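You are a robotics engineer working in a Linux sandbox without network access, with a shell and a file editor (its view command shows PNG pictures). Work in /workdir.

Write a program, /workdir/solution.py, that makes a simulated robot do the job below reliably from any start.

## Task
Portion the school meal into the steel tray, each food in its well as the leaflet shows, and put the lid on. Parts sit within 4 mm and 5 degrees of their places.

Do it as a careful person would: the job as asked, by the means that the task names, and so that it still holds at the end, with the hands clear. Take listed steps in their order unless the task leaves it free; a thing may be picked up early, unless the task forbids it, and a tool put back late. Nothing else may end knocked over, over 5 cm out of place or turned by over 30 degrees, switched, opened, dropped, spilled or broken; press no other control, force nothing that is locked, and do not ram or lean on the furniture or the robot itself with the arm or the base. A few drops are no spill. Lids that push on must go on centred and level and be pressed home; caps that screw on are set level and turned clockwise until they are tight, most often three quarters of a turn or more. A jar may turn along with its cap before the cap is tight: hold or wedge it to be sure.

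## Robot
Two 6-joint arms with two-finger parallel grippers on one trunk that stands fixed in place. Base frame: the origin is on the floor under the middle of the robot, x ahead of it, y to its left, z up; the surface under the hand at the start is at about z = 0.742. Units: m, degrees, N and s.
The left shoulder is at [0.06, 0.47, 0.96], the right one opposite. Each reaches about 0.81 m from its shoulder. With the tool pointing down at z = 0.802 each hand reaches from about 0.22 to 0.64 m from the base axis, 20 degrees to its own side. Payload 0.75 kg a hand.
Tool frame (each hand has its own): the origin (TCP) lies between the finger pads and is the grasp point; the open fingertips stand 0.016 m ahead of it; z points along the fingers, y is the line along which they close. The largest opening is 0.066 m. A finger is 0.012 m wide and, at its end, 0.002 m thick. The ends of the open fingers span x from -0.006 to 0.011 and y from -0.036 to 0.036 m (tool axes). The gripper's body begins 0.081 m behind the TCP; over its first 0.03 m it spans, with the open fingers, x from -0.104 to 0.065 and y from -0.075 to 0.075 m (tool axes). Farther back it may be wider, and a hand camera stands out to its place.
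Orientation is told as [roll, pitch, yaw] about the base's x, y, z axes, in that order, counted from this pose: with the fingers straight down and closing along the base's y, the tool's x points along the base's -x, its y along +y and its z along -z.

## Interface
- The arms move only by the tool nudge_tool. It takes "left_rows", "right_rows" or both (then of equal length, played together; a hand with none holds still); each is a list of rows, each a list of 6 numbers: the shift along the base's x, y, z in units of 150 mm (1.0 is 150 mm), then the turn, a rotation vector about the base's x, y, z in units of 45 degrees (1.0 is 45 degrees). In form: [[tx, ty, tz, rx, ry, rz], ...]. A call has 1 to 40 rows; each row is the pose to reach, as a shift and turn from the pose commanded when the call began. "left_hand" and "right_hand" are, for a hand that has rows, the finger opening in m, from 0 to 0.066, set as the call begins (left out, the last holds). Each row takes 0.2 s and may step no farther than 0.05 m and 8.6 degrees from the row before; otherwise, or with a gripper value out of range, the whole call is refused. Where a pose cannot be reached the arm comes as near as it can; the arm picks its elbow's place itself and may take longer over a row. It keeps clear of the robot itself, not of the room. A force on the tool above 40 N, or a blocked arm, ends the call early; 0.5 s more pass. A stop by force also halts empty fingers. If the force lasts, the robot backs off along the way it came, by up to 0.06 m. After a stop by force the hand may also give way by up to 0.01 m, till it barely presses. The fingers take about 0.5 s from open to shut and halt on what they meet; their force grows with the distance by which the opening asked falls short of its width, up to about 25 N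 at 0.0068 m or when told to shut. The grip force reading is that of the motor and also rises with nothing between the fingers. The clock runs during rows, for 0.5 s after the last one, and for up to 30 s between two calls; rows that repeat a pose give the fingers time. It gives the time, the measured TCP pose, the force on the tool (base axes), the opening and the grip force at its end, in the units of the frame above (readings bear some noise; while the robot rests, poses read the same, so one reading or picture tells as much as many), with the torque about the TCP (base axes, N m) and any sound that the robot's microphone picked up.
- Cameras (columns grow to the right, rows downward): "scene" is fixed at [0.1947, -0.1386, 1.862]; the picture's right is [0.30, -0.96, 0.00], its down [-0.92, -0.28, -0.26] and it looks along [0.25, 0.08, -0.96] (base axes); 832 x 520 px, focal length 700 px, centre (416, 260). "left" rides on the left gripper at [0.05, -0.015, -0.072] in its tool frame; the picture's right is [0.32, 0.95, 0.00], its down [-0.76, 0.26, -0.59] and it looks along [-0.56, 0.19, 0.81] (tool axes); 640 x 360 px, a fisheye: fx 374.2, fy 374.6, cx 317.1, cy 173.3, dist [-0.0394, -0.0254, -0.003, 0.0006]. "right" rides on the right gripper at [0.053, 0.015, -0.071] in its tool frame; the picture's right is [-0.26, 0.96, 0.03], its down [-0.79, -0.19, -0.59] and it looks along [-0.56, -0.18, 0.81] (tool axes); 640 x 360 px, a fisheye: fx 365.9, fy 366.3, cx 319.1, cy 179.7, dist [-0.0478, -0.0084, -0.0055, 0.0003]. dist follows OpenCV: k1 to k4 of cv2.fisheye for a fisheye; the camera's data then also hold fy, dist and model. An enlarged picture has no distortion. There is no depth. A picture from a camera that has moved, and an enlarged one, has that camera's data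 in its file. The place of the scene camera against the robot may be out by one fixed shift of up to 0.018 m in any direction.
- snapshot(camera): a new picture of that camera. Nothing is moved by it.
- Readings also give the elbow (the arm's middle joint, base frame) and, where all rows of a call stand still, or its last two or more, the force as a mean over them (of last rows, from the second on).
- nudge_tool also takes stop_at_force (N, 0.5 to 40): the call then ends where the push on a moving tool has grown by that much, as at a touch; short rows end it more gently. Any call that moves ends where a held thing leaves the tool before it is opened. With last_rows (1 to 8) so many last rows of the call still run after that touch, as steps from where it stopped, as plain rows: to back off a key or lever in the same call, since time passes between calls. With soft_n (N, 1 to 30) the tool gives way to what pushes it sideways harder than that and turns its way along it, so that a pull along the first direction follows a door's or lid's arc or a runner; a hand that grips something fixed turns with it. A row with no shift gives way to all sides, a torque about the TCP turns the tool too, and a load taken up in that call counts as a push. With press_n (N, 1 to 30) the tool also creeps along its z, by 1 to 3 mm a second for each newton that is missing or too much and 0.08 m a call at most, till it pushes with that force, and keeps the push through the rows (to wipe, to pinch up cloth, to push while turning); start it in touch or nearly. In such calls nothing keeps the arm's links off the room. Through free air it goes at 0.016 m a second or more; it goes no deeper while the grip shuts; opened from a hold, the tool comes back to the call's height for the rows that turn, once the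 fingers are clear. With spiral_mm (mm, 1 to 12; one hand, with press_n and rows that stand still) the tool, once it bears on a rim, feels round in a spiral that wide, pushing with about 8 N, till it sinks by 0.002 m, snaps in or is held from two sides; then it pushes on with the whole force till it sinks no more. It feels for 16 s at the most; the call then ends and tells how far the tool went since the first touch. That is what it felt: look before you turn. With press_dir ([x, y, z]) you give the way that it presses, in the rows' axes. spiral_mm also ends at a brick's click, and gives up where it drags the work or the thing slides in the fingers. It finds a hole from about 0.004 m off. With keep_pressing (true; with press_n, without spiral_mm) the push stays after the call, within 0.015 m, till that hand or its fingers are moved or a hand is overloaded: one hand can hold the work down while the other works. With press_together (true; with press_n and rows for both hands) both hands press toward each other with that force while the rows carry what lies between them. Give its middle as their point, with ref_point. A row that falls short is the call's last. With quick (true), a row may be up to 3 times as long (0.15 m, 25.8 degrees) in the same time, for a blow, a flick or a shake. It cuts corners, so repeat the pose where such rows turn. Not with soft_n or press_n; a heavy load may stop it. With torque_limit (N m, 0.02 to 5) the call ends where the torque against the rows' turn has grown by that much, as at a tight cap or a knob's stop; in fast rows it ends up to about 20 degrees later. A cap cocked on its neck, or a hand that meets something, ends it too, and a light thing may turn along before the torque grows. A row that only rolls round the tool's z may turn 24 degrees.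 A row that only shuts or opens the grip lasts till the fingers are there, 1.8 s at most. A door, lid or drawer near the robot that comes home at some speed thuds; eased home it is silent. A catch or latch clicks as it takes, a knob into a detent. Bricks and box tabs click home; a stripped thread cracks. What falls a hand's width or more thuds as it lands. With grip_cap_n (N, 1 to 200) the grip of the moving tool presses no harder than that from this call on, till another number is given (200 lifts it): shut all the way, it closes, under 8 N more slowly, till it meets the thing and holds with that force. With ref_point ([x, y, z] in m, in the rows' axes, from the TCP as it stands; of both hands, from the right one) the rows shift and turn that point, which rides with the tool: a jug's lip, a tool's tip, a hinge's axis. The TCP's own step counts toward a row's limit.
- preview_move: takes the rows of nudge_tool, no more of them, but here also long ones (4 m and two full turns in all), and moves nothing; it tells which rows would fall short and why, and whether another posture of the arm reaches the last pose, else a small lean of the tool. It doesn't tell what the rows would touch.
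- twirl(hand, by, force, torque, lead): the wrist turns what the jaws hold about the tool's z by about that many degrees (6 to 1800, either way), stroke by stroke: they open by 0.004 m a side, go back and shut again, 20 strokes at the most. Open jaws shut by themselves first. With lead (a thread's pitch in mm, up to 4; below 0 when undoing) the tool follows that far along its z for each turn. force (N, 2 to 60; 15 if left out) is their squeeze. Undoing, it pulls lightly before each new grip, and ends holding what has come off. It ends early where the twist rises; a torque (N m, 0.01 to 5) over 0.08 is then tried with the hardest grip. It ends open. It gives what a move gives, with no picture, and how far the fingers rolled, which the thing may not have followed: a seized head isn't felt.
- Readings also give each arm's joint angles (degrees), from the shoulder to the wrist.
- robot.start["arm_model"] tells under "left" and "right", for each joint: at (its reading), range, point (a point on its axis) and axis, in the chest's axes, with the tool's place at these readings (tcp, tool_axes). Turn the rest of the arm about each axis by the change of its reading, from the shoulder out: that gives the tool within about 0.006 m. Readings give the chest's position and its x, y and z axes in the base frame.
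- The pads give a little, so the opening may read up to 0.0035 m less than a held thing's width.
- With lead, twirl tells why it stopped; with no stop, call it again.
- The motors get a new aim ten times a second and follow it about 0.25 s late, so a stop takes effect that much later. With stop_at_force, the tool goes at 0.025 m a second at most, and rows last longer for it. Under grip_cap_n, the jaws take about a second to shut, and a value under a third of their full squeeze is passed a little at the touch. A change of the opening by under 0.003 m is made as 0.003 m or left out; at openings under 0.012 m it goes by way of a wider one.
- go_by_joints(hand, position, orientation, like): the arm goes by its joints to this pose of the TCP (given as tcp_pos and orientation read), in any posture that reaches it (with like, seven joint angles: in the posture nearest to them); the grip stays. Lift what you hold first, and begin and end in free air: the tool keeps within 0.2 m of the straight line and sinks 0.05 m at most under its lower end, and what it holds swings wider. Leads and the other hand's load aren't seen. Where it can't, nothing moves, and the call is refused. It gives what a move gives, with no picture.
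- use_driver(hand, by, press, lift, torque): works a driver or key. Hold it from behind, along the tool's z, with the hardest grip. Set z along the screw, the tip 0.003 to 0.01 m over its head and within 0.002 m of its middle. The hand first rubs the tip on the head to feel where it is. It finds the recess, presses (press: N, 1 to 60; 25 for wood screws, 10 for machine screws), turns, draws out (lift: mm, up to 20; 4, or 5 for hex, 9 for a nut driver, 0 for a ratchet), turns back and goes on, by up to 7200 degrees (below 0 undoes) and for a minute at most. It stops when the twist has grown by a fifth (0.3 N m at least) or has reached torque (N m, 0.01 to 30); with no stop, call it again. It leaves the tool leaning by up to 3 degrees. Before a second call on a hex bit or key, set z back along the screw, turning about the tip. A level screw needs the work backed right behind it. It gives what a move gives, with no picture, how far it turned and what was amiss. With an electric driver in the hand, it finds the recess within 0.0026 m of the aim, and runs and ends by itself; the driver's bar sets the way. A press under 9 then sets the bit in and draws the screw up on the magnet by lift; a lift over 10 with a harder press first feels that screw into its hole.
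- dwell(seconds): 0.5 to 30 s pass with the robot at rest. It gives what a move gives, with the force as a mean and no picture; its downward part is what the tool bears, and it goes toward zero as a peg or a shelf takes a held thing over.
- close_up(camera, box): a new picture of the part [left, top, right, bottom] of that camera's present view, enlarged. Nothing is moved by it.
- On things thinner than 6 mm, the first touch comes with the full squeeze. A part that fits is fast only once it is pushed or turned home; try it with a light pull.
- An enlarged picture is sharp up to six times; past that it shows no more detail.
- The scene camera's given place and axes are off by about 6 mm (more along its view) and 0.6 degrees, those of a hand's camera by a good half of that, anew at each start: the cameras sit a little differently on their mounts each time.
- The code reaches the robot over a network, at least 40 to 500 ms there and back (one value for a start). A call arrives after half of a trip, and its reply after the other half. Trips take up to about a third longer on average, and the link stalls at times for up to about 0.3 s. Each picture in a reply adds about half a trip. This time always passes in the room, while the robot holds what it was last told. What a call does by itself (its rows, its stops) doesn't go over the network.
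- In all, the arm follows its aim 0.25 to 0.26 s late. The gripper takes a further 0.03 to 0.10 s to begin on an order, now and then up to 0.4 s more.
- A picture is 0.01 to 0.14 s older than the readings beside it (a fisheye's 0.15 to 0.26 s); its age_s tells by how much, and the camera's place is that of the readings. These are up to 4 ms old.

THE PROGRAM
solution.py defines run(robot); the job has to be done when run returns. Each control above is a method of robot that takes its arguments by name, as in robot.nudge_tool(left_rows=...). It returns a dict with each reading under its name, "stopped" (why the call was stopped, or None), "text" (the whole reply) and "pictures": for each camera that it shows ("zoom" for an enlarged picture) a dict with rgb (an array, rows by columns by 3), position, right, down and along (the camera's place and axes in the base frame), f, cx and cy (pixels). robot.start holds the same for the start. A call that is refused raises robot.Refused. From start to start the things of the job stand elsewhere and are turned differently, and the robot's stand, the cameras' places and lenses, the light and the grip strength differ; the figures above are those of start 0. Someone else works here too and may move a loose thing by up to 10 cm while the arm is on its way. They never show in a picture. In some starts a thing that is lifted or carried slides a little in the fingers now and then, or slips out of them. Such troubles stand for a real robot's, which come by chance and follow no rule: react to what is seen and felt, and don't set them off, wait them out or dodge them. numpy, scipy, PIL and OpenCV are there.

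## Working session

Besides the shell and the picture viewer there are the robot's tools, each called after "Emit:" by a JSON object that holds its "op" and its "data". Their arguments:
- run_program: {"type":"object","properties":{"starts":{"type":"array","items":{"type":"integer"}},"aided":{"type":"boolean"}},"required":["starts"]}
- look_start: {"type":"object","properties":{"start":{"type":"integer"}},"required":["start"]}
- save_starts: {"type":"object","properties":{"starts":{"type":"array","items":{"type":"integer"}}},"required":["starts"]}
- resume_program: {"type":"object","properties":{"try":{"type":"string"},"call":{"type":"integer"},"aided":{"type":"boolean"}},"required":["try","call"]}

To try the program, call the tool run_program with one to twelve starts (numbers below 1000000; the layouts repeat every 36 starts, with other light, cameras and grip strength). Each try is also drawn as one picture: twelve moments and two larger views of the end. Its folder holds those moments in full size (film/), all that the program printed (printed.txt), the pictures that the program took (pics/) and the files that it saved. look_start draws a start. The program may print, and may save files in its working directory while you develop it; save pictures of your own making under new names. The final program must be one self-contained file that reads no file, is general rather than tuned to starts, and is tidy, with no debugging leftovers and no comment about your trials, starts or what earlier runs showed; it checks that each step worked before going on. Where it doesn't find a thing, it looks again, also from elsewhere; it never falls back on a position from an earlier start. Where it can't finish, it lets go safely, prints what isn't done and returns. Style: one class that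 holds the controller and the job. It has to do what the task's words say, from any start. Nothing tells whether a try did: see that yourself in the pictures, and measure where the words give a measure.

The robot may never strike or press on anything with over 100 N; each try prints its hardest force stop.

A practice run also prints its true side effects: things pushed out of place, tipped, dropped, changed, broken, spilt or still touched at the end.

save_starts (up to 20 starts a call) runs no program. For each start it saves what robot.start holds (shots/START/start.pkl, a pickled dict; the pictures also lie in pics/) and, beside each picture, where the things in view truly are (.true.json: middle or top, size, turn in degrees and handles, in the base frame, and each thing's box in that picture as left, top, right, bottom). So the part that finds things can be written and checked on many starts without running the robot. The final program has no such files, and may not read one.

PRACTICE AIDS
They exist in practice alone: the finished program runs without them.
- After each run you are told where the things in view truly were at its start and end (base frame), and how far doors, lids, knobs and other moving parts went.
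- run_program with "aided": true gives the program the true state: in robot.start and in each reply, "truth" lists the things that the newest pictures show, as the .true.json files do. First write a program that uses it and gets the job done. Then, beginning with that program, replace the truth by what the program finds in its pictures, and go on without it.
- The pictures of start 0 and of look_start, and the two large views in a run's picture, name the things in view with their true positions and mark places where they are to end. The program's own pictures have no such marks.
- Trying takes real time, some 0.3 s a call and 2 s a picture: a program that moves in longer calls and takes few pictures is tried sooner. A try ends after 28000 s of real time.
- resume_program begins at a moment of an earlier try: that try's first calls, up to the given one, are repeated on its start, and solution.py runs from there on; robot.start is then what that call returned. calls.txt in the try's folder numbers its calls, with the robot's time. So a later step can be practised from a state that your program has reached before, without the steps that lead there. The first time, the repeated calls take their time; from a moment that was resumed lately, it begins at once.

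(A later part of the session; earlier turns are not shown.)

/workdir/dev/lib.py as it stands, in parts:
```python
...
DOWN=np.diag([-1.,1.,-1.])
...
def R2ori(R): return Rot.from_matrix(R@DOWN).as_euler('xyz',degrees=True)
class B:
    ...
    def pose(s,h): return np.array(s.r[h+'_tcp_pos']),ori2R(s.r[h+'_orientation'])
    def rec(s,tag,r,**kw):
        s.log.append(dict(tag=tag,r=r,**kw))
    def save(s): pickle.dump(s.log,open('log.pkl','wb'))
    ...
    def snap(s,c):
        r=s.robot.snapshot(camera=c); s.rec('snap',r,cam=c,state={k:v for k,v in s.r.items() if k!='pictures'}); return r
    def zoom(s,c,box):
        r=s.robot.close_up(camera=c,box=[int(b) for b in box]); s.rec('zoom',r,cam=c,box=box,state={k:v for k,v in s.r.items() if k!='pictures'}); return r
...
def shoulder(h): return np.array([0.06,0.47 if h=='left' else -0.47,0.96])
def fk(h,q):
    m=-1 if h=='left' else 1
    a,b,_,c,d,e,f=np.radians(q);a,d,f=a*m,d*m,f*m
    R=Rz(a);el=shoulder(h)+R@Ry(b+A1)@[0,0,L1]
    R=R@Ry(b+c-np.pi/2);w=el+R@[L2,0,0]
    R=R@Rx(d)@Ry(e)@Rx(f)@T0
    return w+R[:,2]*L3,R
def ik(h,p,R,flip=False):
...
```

```bash
cd /workdir && ls && ls dev runs && cat dev/base.py dev/kin.py dev/cam.py
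```

```text
dev
mosaic.py
pics
runs
shots
solution.py
start0
tile.py
v
dev:
base.py
cam.py
e1.py
e2.py
e3.py
e4.py
e5.py
e6.py
e7.py
fit1.py
kin.py
lib.py
meas.py

runs:
002_start1
004_start29
005_start18
006_start2
007_start18
008_start18
009_start10
009_start2
010_start11
010_start22
010_start28
010_start4
011_start28
import numpy as np, cv2, pickle
from scipy.spatial.transform import Rotation as Rot
DOWN=np.diag([-1.,1.,-1.])
def rv(v): return Rot.from_rotvec(v).as_matrix()
def ori2R(o): return Rot.from_euler('xyz',o,degrees=True).as_matrix()@DOWN
def R2ori(R): return Rot.from_matrix(R@DOWN).as_euler('xyz',degrees=True)
class B:
    def __init__(s,robot):
        s.robot=robot; s.r=robot.start; s.log=[]
    def pose(s,h): return np.array(s.r[h+'_tcp_pos']),ori2R(s.r[h+'_orientation'])
    def rec(s,tag,r,**kw):
        s.log.append(dict(tag=tag,r=r,**kw))
    def save(s): pickle.dump(s.log,open('log.pkl','wb'))
    def step(s,h,d,w=(0,0,0),gap=None,v=0.04,hold=0,**kw):
        d=np.array(d,float);w=np.array(w,float)
        n=int(max(1,np.ceil(np.linalg.norm(d)/v),np.ceil(np.degrees(np.linalg.norm(w))/8)))
        rows=[list(d*(i+1)/n/0.15)+list(np.degrees(w)*(i+1)/n/45) for i in range(n)]
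        rows+=rows[-1:]*hold
        a={h+'_rows':[[float(x) for x in r] for r in rows]}
        if gap is not None:a[h+'_hand']=gap
        s.r=s.robot.nudge_tool(**a,**kw); s.rec('move',s.r,h=h,d=d,w=w)
        if s.r['stopped']: print('STOP',s.r['stopped'])
        return s.r
    def go(s,h,p,R=None,**kw):
        p0,R0=s.pose(h)
        w=Rot.from_matrix(R@R0.T).as_rotvec() if R is not None else np.zeros(3)
        return s.step(h,np.array(p)-p0,w,**kw)
    def show(s,h,t=''):
        r=s.r;print(t,r['time_s'],r[h+'_tcp_pos'],r[h+'_orientation'],'F',r[h+'_contact_force'],'T',r[h+'_wrist_torque'],'g',r[h+'_finger_gap'],r[h+'_grip_force'],r[h+'_joint angles'])
    def snap(s,c):
        r=s.robot.snapshot(camera=c); s.rec('snap',r,cam=c,state={k:v for k,v in s.r.items() if k!='pictures'}); return r
    def zoom(s,c,box):
        r=s.robot.close_up(camera=c,box=[int(b) for b in box]); s.rec('zoom',r,cam=c,box=box,state={k:v for k,v in s.r.items() if k!='pictures'}); return r
def toolR(zdir,ydir):
    z=np.array(zdir,float);z/=np.linalg.norm(z);y=np.array(ydir,float);y-=z*(y@z);y/=np.linalg.norm(y)
    return np.c_[np.cross(y,z),y,z]
def thing(r,name,k=0):
    t=[x for x in r['truth'] if x['name']==name]
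    return t[k] if len(t)>k else None
def Rz(a): return rv([0,0,a])
def Ry(a): return rv([0,a,0])
def Rx(a): return rv([a,0,0])
L1,A1,L2,L3=np.hypot(.3,.06),np.arctan2(.06,.3),0.3,0.1997
T0=np.array([[0,0,1.],[0,1,0],[-1,0,0]])
def shoulder(h): return np.array([0.06,0.47 if h=='left' else -0.47,0.96])
def fk(h,q):
    m=-1 if h=='left' else 1
    a,b,_,c,d,e,f=np.radians(q);a,d,f=a*m,d*m,f*m
    R=Rz(a);el=shoulder(h)+R@Ry(b+A1)@[0,0,L1]
    R=R@Ry(b+c-np.pi/2);w=el+R@[L2,0,0]
    R=R@Rx(d)@Ry(e)@Rx(f)@T0
    return w+R[:,2]*L3,R
def ik(h,p,R,flip=False):
    m=-1 if h=='left' else 1
    w=np.array(p)-R[:,2]*L3-shoulder(h);D=np.linalg.norm(w)
    if D>L1+L2-1e-4: return None
    a=np.arctan2(w[1],w[0])
    b=np.arctan2(np.hypot(w[0],w[1]),w[2])-np.arccos((L1**2+D**2-L2**2)/(2*L1*D))-A1
    c=np.arccos((D**2-L1**2-L2**2)/(2*L1*L2))+A1
    M=(Rz(a)@Ry(b+c-np.pi/2)).T@R@T0.T
    d,e,f=Rot.from_matrix(M).as_euler('XYX')
    if flip: d,e,f=d-np.pi*np.sign(d),-e,f-np.pi*np.sign(f)
    return np.degrees([a*m,b,0,c,d*m,e,f*m])
def jgo(b,h,p,R,flip=None):
    qs=[ik(h,p,R,f) for f in((False,True) if flip is None else (flip,))]
    q=min(qs,key=lambda q:abs(q[4]))
    b.r=b.robot.go_by_joints(hand=h,position=[float(x) for x in p],orientation=[float(x) for x in R2ori(R)],like=[float(x) for x in q]);b.rec('joints',b.r)
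    if b.r['stopped']:print('STOP',b.r['stopped'])
def mount(st,h):
    c=st['pictures'][h];R=ori2R(st[h+'_orientation'])
    return R.T@(c['position']-st[h+'_tcp_pos']),R.T@np.c_[c['right'],c['down'],c['along']]
def campose(st,h,pos,look):
    t,M=mount(st,h)
    z=np.array(look)-pos;z/=np.linalg.norm(z);x=np.cross([0,0,1],z);x/=np.linalg.norm(x)
    R=np.c_[x,np.cross(z,x),z]@M.T;R=Rot.from_matrix(R).as_matrix()
    return np.array(pos)-R@t,R
import numpy as np
def project(c,P):
    P=np.atleast_2d(P)-c['position']
    x,y,z=P@c['right'],P@c['down'],P@c['along']
    if c.get('model')=='fisheye':
        r=np.hypot(x,y);t=np.arctan2(r,z);k=c['dist']
        s=t*(1+k[0]*t**2+k[1]*t**4+k[2]*t**6+k[3]*t**8)/np.maximum(r,1e-9)
    else: s=1/z
    return np.c_[c['cx']+c['f']*x*s,c['cy']+c.get('fy',c['f'])*y*s]
def ray(c,uv):
    uv=np.atleast_2d(uv).astype(float)
    x=(uv[:,0]-c['cx'])/c['f'];y=(uv[:,1]-c['cy'])/c.get('fy',c['f'])
    if c.get('model')=='fisheye':
        d=np.hypot(x,y);t=d.copy();k=c['dist']
        for i in range(12): t=d/(1+k[0]*t**2+k[1]*t**4+k[2]*t**6+k[3]*t**8)
        s=np.sin(t)/np.maximum(d,1e-9);v=np.c_[x*s,y*s,np.cos(t)]
    else: v=np.c_[x,y,np.ones_like(x)]
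    v=v@np.array([c['right'],c['down'],c['along']])
    return v/np.linalg.norm(v,axis=1)[:,None]
```

```bash
cd /workdir && cat dev/fit1.py dev/e5.py dev/e4.py; cat tile.py
```

```text
import sys;sys.path.insert(0,'dev')
from lib import *
from scipy.optimize import least_squares
np.set_printoptions(precision=2,suppress=True,linewidth=150)
def frames(h,q):
    m=-1 if h=='left' else 1
    a,b,_,c,d,e,f=np.radians(q);a,d,f=a*m,d*m,f*m
    S=shoulder(h);R1=Rz(a);el=S+R1@Ry(b+A1)@[0,0,L1]
    R=R1@Ry(b+c-np.pi/2);w=el+R@[L2,0,0];R5=R@Rx(d);Rt=R5@Ry(e)@Rx(f)@T0
    return [S,S,el,el,w,w],[np.array([0,0,m]),R1[:,1],R1[:,1],R[:,0]*m,R5[:,1],Rt[:,2]*m],el,w,Rt
def grav(h,q):
    P,A,el,w,Rt=frames(h,q);S=P[0]
    ms=[(1,(S+el)/2,1.2),(2,(el+w)/2,1.0),(5,w+Rt[:,2]*0.08,0.8)]
    return np.array([sum(np.cross(c-P[j],[0,0,-9.8*m])@A[j] for k,c,m in ms if k>=j) for j in range(6)])
for s in(28,22,4,11):
    D=pickle.load(open(f'runs/010_start{s}/data.pkl','rb'));D=[d for d in D if d[6]>0.03]
    Q=np.array([ik('left',d[1],ori2R(d[2])) for d in D]);C=np.array([d[3] for d in D])
    G=np.array([grav('left',q) for q in Q])
    loc=np.array([ori2R(d[2]).T@(np.array(d[3])-d[1]) for d in D])*1000
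    print(s,len(D),'raw loc mean',loc.mean(0),'sd',loc.std(0))
    def res(x,mode):
        out=[]
        for q,c,g in zip(Q,C,G):
            dq=x[3:9]+(x[9:15]*g if mode>0 else 0)+(x[15:21]*np.tanh(g/0.03) if mode>1 else 0)
            p,R=fk('left',q+np.insert(dq,2,0));out.append((p+R@x[:3]/1000+x[21:24]/1000*(mode>2)-c)*1000)
        return np.r_[np.ravel(out),x[3:]*0.1]
    for mode in range(4):
        r=least_squares(res,np.zeros(24),args=(mode,));e=r.fun[:len(D)*3].reshape(-1,3)
        print('  ',mode,'rms',e.std(0),'t',r.x[:3],'off',r.x[3:9],'k',r.x[9:15] if mode else '','bl',r.x[15:21] if mode>1 else '',r.x[21:] if mode>2 else '')
    if s in(4,11):print(loc[::4].T.round(0))
def lid(b,t='',name='school meal tray lid'):
    x=thing(b.r,name);r=b.r;h='right'
    print(t,r[h+'_tcp_pos'],r[h+'_orientation'],'F',r[h+'_contact_force'],'T',r[h+'_wrist_torque'],'g',r[h+'_finger_gap'],r[h+'_grip_force'],'|',x and (x['centre'],x['yaw'],x['tilt'],x['foot_top_z']))
def run(robot):
    b=B(robot);st=robot.start
    t=thing(st,'school meal tray lid');A=Rz(np.radians(t['yaw']));c=np.array(t['centre']);c[2]=t['foot_top_z'][0]
    k,d=max([(k,A[:,k]*s) for k in(0,1) for s in(1,-1)],key=lambda a:a[1][0])
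    e=c-d*t['size'][k]/2;up=np.array([0,0,1.])
    th=np.radians(12);R=toolR(d*np.cos(th)-up*np.sin(th),up)
    tip=R@[0,-0.033,0.016]
    p=e-d*0.03-up*0.012-tip
    jgo(b,'right',p+up*0.08,R);b.go('right',p,R,gap=0.066,stop_at_force=15);b.go('right',p,R)
    b.step('right',d*0.08,v=0.01);lid(b,'in');b.snap('right');b.snap('scene')
    R2=toolR(d,up);b.go('right',e+d*0.034+up*0.04,R2,v=0.005)
    b.step('right',[0,0,0],gap=0,hold=4);lid(b,'shut')
    for i in range(3):
        b.step('right',[0,0,0.03],v=0.01);lid(b)
    b.snap('right');b.snap('scene')
    b.step('right',[0,0,0.0],np.cross(d,up)*0.2)
    b.r=robot.dwell(seconds=20);lid(b);print(b.r['right_mean force'])
    b.save()
def lid(b,t='',name='school meal tray lid'):
    x=thing(b.r,name);r=b.r;h='right'
    print(t,r[h+'_tcp_pos'],r[h+'_orientation'],'F',r[h+'_contact_force'],'T',r[h+'_wrist_torque'],'g',r[h+'_finger_gap'],r[h+'_grip_force'],'|',x and (x['centre'],x['yaw'],x['tilt'],x['foot_top_z']))
def run(robot):
    b=B(robot);st=robot.start
    t=thing(st,'school meal tray');A=Rz(np.radians(t['yaw']));c=np.array(t['centre']);c[2]=t['foot_top_z'][1]
    g=c-A[:,0]*0.005
    R=toolR([0,0,-1],-A[:,0] if A[1,0]<0 else A[:,0])
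    b.go('right',g+[0,0,0.08],R,gap=0.05);b.go('right',g+[0,0,0.04],R);b.go('right',g+[0,0,0.002],R,stop_at_force=12)
    b.step('right',[0,0,0],gap=0,hold=3);lid(b,'shut',t['name']);b.snap('right')
    b.step('right',[-0.08,0.0,0],v=0.01);lid(b,'drag',t['name'])
    for i in range(5):
        b.step('right',[0,0.0,0],[0,0,-0.14]);lid(b,'turn',t['name'])
    b.step('right',[0,0,0],gap=0.04,hold=2);b.step('right',[0,0,0.15]);b.snap('scene')
    t=thing(st,'school meal tray lid');A=Rz(np.radians(t['yaw']));c=np.array(t['centre']);c[2]=t['foot_top_z'][0]
    d=A[:,0];e=c-d*t['size'][0]/2;up=np.array([0,0,1.])
    th=np.radians(12);R=toolR(d*np.cos(th)-up*np.sin(th),up)
    tip=R@[0,-0.033,0.016]
    p=e-d*0.03-up*0.012-tip
    jgo(b,'right',p+up*0.08,R);b.go('right',p,R,gap=0.066,stop_at_force=15);b.go('right',p,R);lid(b,'pre');b.show('right');b.snap('right');b.snap('scene')
    b.step('right',d*0.07,v=0.01);lid(b,'in');b.snap('right');b.snap('scene')
    R2=toolR(d,up);b.go('right',e+d*0.024+up*0.04,R2,v=0.005);lid(b,'level')
    b.step('right',[0,0,0],gap=0,hold=4);lid(b,'shut');b.snap('right');b.snap('scene')
    for i in range(4):
        b.step('right',[0,0,0.015]);lid(b)
    b.snap('right');b.snap('scene')
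    b.r=robot.dwell(seconds=20);lid(b);print(b.r['right_mean force'])
    b.save()
import sys,cv2,numpy as np
# tile.py cols height files...
cols,H=int(sys.argv[1]),int(sys.argv[2]);fs=sys.argv[3:];rot='-r' in fs;fs=[f for f in fs if f!='-r']
ims=[]
for f in fs:
    i=cv2.imread(f)
    if rot and i.shape[1]!=832:i=i[::-1,::-1]
    i=cv2.resize(i,(i.shape[1]*H//i.shape[0],H),interpolation=cv2.INTER_AREA)
    cv2.putText(i,f.split('/')[-1][:-4],(4,14),0,.5,(0,255,255),1);ims.append(i)
rows=[np.hstack(ims[i:i+cols]) for i in range(0,len(ims),cols)]
W=max(r.shape[1] for r in rows)
cv2.imwrite('v/a.png',np.vstack([np.pad(r,((0,0),(0,W-r.shape[1]),(0,0))) for r in rows]))
```

View /workdir/start0/pics/000_scene.png

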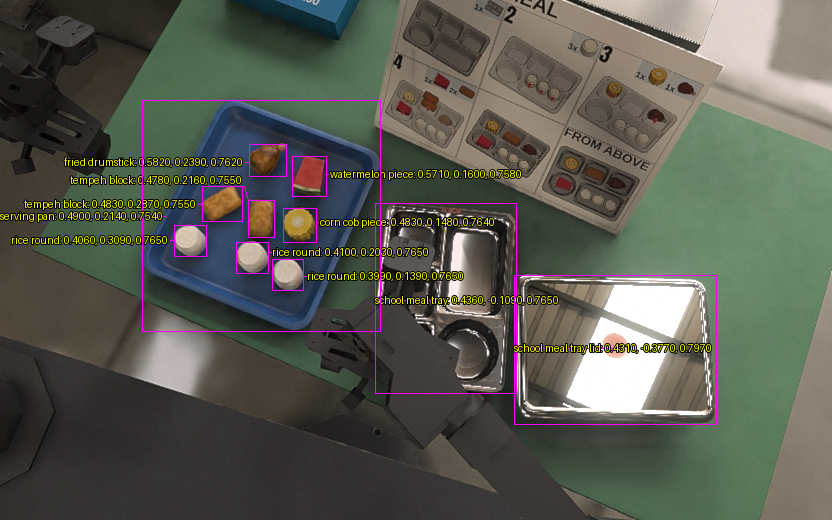

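```bash
cd /workdir && cat dev/e6.py dev/e7.py; ls runs/011_start28 runs/011_start28/pics; cat start0/pics/000_scene.json; cat shots/0/pics/000_scene.true.json | head -c 2500
```

```text
def run(robot):
    b=B(robot);st=robot.start;h='left'
    rng=np.random.default_rng(1)
    ts=[x for x in st['truth'] if x['name']=='tempeh block'];t=ts[0]
    t=thing(st,'corn cob piece')
    c=np.array(t['centre']);u=c-shoulder(h);u[2]=0;D=np.linalg.norm(u);u/=D
    ph=np.arcsin(max(0,D-0.585)/0.2)
    R=toolR(u*np.sin(ph)-np.array([0,0,np.cos(ph)]),np.cross([0,0,1],u))
    b.go('right',[0.3,-0.6,1.05],DOWN)
    b.go(h,c+[0,0,0.08],R);b.go(h,c+[0,0,0.05],R);b.snap(h);b.go(h,c+[0,0,0.012],R,stop_at_force=12);b.show(h);b.snap(h)
    b.step(h,[0,0,0],gap=0,hold=4,grip_cap_n=5);b.show(h,'shut');b.snap(h)
    b.step(h,[0,0,0.1]);b.show(h,'up');b.snap(h)
    data=[]
    def note():
        x=thing(b.r,t['name'])
        if x:data.append((b.r[h+'_joint angles'],b.r[h+'_tcp_pos'],b.r[h+'_orientation'],x['centre'],x['yaw'],x['tilt'],b.r[h+'_finger_gap']))
    for i in range(45):
        a=rng.uniform(-1.1,-0.1);r=rng.uniform(0.3,0.58);z=rng.uniform(0.84,1.0)
        u=np.array([np.cos(a),np.sin(a),0]);ph=rng.uniform(-0.2,0.5);sd=rng.uniform(-0.3,0.3)
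        R=Rz(a)@Ry(-ph)@Rx(sd)@Rz(rng.uniform(-2.2,2.2))@DOWN
        p=shoulder(h)+u*r+R[:,2]*.2;p[2]=z
        q=ik(h,p,R)
        if q is None or abs(q[4])>80 or abs(q[6])>165:continue
        try:jgo(b,h,p,R,False)
        except robot.Refused as e:print(e);continue
        note()
        b.step(h,rng.uniform(-.015,.015,3));note()
    b.show(h,'end')
    pickle.dump(data,open('data.pkl','wb'))
    c=st['pictures']['scene']
    b.go(h,[0.3,0.55,1.0])
    for y in(c['right'],c['along']):
        R=toolR(-c['down'],y);p=np.array([0.55,-0.3,1.15])
        jgo(b,'right',p,R);uv=project(c,p-R[:,2]*0.09)[0];b.zoom('scene',[uv[0]-200,uv[1]-125,uv[0]+200,uv[1]+125])
    b.save()
import time
def run(robot):
    b=B(robot);st=robot.start
    c=st['pictures']['scene']
    b.go('left',[0.25,0.7,1.05]);b.go('right',[0.25,-0.75,1.05])
    def zs(p,w):
        uv=project(c,np.array(p))[0];t0=time.time();b.zoom('scene',[uv[0]-w,uv[1]-w*.625,uv[0]+w,uv[1]+w*.625]);return time.time()-t0
    for x in st['truth']:
        if x['name'].split()[0] in('fried','watermelon'):zs(x['centre'],69)
    print('scene zoom s',zs(thing(st,'school meal tray')['centre'],170))
    b.zoom('scene',[480,25,600,110])
    h='left'
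    for k,(y,p) in enumerate(((c['right'],[0.5,0.2,1.1]),(c['along'],[0.5,0.2,1.1]))):
        p=np.array(p);v=p-c['position'];v/=np.linalg.norm(v);z=np.array([1,-.5,0.]);z-=v*(z@v)
        R=toolR(z,v if k else np.cross(z,v))
        b.go(h,p,R);zs(p-R[:,2]*0.09,170)
    t0=time.time();b.snap(h);print('snap',time.time()-t0)
    for box in([0,0,640,360],[100,0,540,360],[140,0,500,360]):
        t0=time.time();r=b.zoom(h,box);print(time.time()-t0,r['text'],{k:(v if k!='rgb' else v.shape) for k,v in r['pictures']['zoom'].items()})
    for name in('fried drumstick','watermelon piece'):
        k=np.array(thing(st,name)['centre'])
        for d in([-0.02,0.01,0.16],[-0.14,0.06,0.075]):
            p,R=campose(st,h,k+d,k)
            b.go(h,p+[0,0,.06],R);b.go(h,p,R);b.zoom(h,[220,80,420,280]);b.step(h,[0,0,.06])
    b.save()
runs/011_start28:
calls.txt
film
film.png
log.pkl
pics
printed.txt
solution.py

runs/011_start28/pics:
000_left.json
000_left.png
000_right.json
000_right.png
000_scene.json
000_scene.png
004_zoom.json
004_zoom.png
005_zoom.json
005_zoom.png
006_zoom.json
006_zoom.png
007_zoom.json
007_zoom.png
009_zoom.json
009_zoom.png
012_zoom.json
012_zoom.png
013_left.json
013_left.png
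014_zoom.json
014_zoom.png
015_zoom.json
015_zoom.png
016_zoom.json
016_zoom.png
020_zoom.json
020_zoom.png
024_zoom.json
024_zoom.png
029_zoom.json
029_zoom.png
034_zoom.json
034_zoom.png
{"position": [0.1947, -0.1386, 1.862], "right": [0.2953, -0.9554, 0.0], "down": [-0.9219, -0.285, -0.2625], "along": [0.2508, 0.0775, -0.9649], "f": 699.9, "cx": 416.0, "cy": 260.0, "age_s": 0.08}{"time_s": 0.0, "things": [{"name": "school meal tray", "centre": [0.436, -0.109, 0.765], "size": [0.209, 0.286, 0.045], "yaw": -79.0, "tilt": 0, "foot_top_z": [0.742, 0.787], "box": [375, 203, 516, 393]}, {"name": "rice round", "centre": [0.406, 0.309, 0.765], "size": [0.044, 0.044, 0.037], "yaw": -38.0, "tilt": 0, "foot_top_z": [0.747, 0.784], "box": [174, 225, 206, 256]}, {"name": "rice round", "centre": [0.41, 0.203, 0.765], "size": [0.044, 0.044, 0.037], "yaw": 122.0, "tilt": 0, "foot_top_z": [0.747, 0.784], "box": [236, 242, 268, 273]}, {"name": "rice round", "centre": [0.399, 0.139, 0.765], "size": [0.044, 0.044, 0.037], "yaw": -16.0, "tilt": 0, "foot_top_z": [0.747, 0.784], "box": [272, 259, 303, 290]}, {"name": "tempeh block", "centre": [0.483, 0.287, 0.755], "size": [0.062, 0.039, 0.016], "yaw": 138.0, "tilt": 0, "foot_top_z": [0.747, 0.763], "box": [202, 186, 242, 221]}, {"name": "tempeh block", "centre": [0.478, 0.216, 0.755], "size": [0.062, 0.039, 0.016], "yaw": -167.0, "tilt": 0, "foot_top_z": [0.747, 0.763], "box": [248, 200, 274, 237]}, {"name": "fried drumstick", "centre": [0.582, 0.239, 0.762], "size": [0.068, 0.046, 0.03], "yaw": -34.0, "tilt": 0, "foot_top_z": [0.747, 0.777], "box": [249, 144, 286, 176]}, {"name": "corn cob piece", "centre": [0.483, 0.148, 0.764], "size": [0.047, 0.045, 0.035], "yaw": 17.0, "tilt": 0, "foot_top_z": [0.747, 0.782], "box": [283, 208, 316, 242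]}, {"name": "watermelon piece", "centre": [0.571, 0.16, 0.758], "size": [0.048, 0.059, 0.023], "yaw": -85.0, "tilt": 0, "foot_top_z": [0.747, 0.77], "box": [292, 156, 326, 196]}, {"name": "school meal tray lid", "centre": [0.431, -0.377, 0.797], "size": [0.219, 0.297, 0.015], "yaw": 15.0, "tilt": 0, "foot_top_z": [0.79, 0.805], "box": [514, 275, 716, 424]}, {"name": "serving pan", "centre": [0.49, 0.214, 0.754], "size": [0.298, 0.312, 0.024], "yaw": -95.0, "tilt": 0, "foot_top_z": [0.742, 0.766], "box": [142, 100, 380, 331]}]}
```

```bash
cd /workdir && df -h . | tail -1 && cat > dev/e8.py <<'EOF'
VIEWS=[[41,-1,0,86,0,83,-4],[56,32,0,72,-42,64,-9],[23,17,0,53,37,94,46],[49,32,0,46,12,94,12],[40,-39,0,111,-42,59,-102],[-24,-8,0,93,31,64,-154],[-13,19,0,101,61,81,-59],[8,14,0,145,129,77,-65]]
class J(B):
    def sync(s,h,q):
        p,R=fk(h,q)
        s.r=s.robot.go_by_joints(hand=h,position=[float(x) for x in p],orientation=[float(x) for x in R2ori(R)],like=[float(x) for x in q]);s.aim[h]=np.array(q,float)
        s.rec('joints',s.r,h=h,q=np.array(q,float))
    def jm(s,h,q,hold=0,**kw):
        q=np.array(q,float);q0=s.aim[h];p0,R0=fk(h,q0)
        for n in range(1,41):
            P=[fk(h,q0+(q-q0)*i/n) for i in range(n+1)]
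            if all(np.linalg.norm(a[0]-b[0])<0.045 and Rot.from_matrix(a[1]@b[1].T).magnitude()<np.radians(8) for a,b in zip(P,P[1:])):break
        rows=[[float(x) for x in np.r_[(p-p0)/0.15,Rot.from_matrix(R@R0.T).as_rotvec(degrees=True)/45]] for p,R in P[1:]]
        s.r=s.robot.nudge_tool(**{h+'_rows':rows+rows[-1:]*hold},**kw);s.aim[h]=q
        s.rec('move',s.r,h=h,q=q,q0=q0,hold=hold)
        if s.r['stopped']:print('STOP',s.r['stopped']);s.aim[h]=ik(h,*s.pose(h))
def run(robot):
    b=J(robot);b.aim={};st=robot.start;b.rec('start',st)
    rng=np.random.default_rng(0)
    park=[-50,-8,0,93,0,90,-50]
    for h in('left','right'):
        b.sync(h,ik(h,*b.pose(h)));b.jm(h,park)
    b.snap('scene')
    for x in(0,380):
        for y in(0,238):b.zoom('scene',[x,y,x+452,y+282])
    for h in('left','right'):
        for q in VIEWS:
            b.jm(h,q);b.zoom(h,[60,0,580,360])
        b.jm(h,VIEWS[-2])
        for r in(0.35,0.5,0.57):
            m=-1 if h=='left' else 1
            q=ik(h,shoulder(h)+[r*.6,r*.8*m,-0.06],DOWN)
            b.jm(h,ik(h,shoulder(h)+[r*.6,r*.8*m,-0.02],DOWN));b.jm(h,q)
            for i in range(10):
                d=rng.uniform(-2.5,2.5,7);d[2]=0;b.jm(h,q+d,hold=(i%2)*3)
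            b.jm(h,b.aim[h],hold=10)
        b.jm(h,VIEWS[0]);b.jm(h,park)
    for e in b.log:
        for c in e['r'].get('pictures',{}).values():c['rgb']=cv2.imencode('.png',c['rgb'])[1]
    b.save()
EOF
cat dev/lib.py dev/e8.py > solution.py
```

```text
/dev/vda        252G  1.7G   80G   3% /
```

Emit:
{"op": "run_program", "data": {"starts": [0,2,14], "aided": true}}

```text
start 0: the program ran to its end; ended at 220 s after 125 calls; force stops 0; side effects: none; picture: runs/012_start0/film.png
truly, at the start (base frame, m): school meal tray middle [0.436, -0.109, 0.765], turned -79.0 degrees; rice round middle [0.406, 0.309, 0.765], turned -38.0 degrees; rice round middle [0.41, 0.203, 0.765], turned 122.0 degrees; rice round middle [0.399, 0.139, 0.765], turned -16.0 degrees; tempeh block middle [0.483, 0.287, 0.755], turned 138.0 degrees; tempeh block middle [0.478, 0.216, 0.755], turned -167.0 degrees; fried drumstick middle [0.582, 0.239, 0.762], turned -34.0 degrees; corn cob piece middle [0.483, 0.148, 0.764], turned 17.0 degrees; watermelon piece middle [0.571, 0.16, 0.758], turned -85.0 degrees; school meal tray lid middle [0.431, -0.377, 0.797], turned 15.0 degrees; serving pan middle [0.49, 0.214, 0.754], turned -95.0 degrees
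truly, at the end (base frame, m): school meal tray middle [0.436, -0.109, 0.765], turned -79.0 degrees; rice round middle [0.406, 0.309, 0.765], turned -38.0 degrees; rice round middle [0.41, 0.203, 0.765], turned 122.0 degrees; rice round middle [0.399, 0.139, 0.765], turned -16.0 degrees; tempeh block middle [0.483, 0.287, 0.755], turned 138.0 degrees; tempeh block middle [0.478, 0.216, 0.755], turned -167.0 degrees; fried drumstick middle [0.582, 0.239, 0.762], turned -34.0 degrees; corn cob piece middle [0.483, 0.148, 0.764], turned 17.0 degrees; watermelon piece middle [0.571, 0.16, 0.758], turned -85.0 degrees; school meal tray lid middle [0.431, -0.377, 0.797], turned 15.0 degrees

start 2: the program ran to its end; ended at 188 s after 125 calls; force stops 0; side effects: none; picture: runs/012_start2/film.png
truly, at the start (base frame, m): school meal tray middle [0.593, -0.12, 0.768], turned -64.0 degrees; rice round middle [0.362, 0.231, 0.769], turned -65.0 degrees; rice round middle [0.351, 0.123, 0.769], turned -179.0 degrees; rice round middle [0.377, 0.051, 0.769], turned -37.0 degrees; tempeh block middle [0.437, 0.239, 0.759], turned -47.0 degrees; tempeh block middle [0.449, 0.168, 0.759], turned 152.0 degrees; fried drumstick middle [0.589, 0.154, 0.765], turned 119.0 degrees; corn cob piece middle [0.492, 0.113, 0.768], turned 27.0 degrees; watermelon piece middle [0.527, 0.262, 0.762], turned 177.0 degrees; school meal tray lid middle [0.741, -0.439, 0.799], turned -24.0 degrees; serving pan middle [0.468, 0.173, 0.758], turned -73.0 degrees
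truly, at the end (base frame, m): school meal tray middle [0.593, -0.12, 0.768], turned -64.0 degrees; rice round middle [0.362, 0.231, 0.769], turned -65.0 degrees; rice round middle [0.351, 0.123, 0.769], turned -179.0 degrees; rice round middle [0.377, 0.051, 0.769], turned -37.0 degrees; tempeh block middle [0.437, 0.239, 0.759], turned -47.0 degrees; tempeh block middle [0.449, 0.168, 0.759], turned 152.0 degrees; fried drumstick middle [0.589, 0.154, 0.765], turned 119.0 degrees; corn cob piece middle [0.492, 0.113, 0.768], turned 27.0 degrees; watermelon piece middle [0.527, 0.262, 0.762], turned 177.0 degrees; school meal tray lid middle [0.741, -0.439, 0.799], turned -24.0 degrees

start 14: the program ran to its end; ended at 179 s after 125 calls; force stops 0; side effects: none; picture: runs/012_start14/film.png
truly, at the start (base frame, m): school meal tray middle [0.675, -0.159, 0.761], turned -113.0 degrees; rice round middle [0.3, 0.173, 0.761], turned -146.0 degrees; rice round middle [0.367, 0.084, 0.761], turned -120.0 degrees; rice round middle [0.401, 0.007, 0.761], turned -169.0 degrees; tempeh block middle [0.386, 0.229, 0.751], turned 66.0 degrees; tempeh block middle [0.448, 0.139, 0.751], turned -36.0 degrees; fried drumstick middle [0.494, 0.261, 0.758], turned 161.0 degrees; corn cob piece middle [0.467, 0.068, 0.76], turned 175.0 degrees; watermelon piece middle [0.56, 0.138, 0.755], turned 32.0 degrees; school meal tray lid middle [0.753, -0.369, 0.794], turned -38.0 degrees; serving pan middle [0.428, 0.145, 0.75], turned -56.0 degrees
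truly, at the end (base frame, m): school meal tray middle [0.675, -0.159, 0.761], turned -113.0 degrees; rice round middle [0.3, 0.173, 0.761], turned -146.0 degrees; rice round middle [0.367, 0.084, 0.761], turned -120.0 degrees; rice round middle [0.401, 0.007, 0.761], turned -169.0 degrees; tempeh block middle [0.386, 0.229, 0.751], turned 66.0 degrees; tempeh block middle [0.448, 0.139, 0.751], turned -36.0 degrees; fried drumstick middle [0.494, 0.261, 0.758], turned 161.0 degrees; corn cob piece middle [0.467, 0.068, 0.76], turned 175.0 degrees; watermelon piece middle [0.56, 0.138, 0.755], turned 32.0 degrees; school meal tray lid middle [0.753, -0.369, 0.794], turned -38.0 degrees
```

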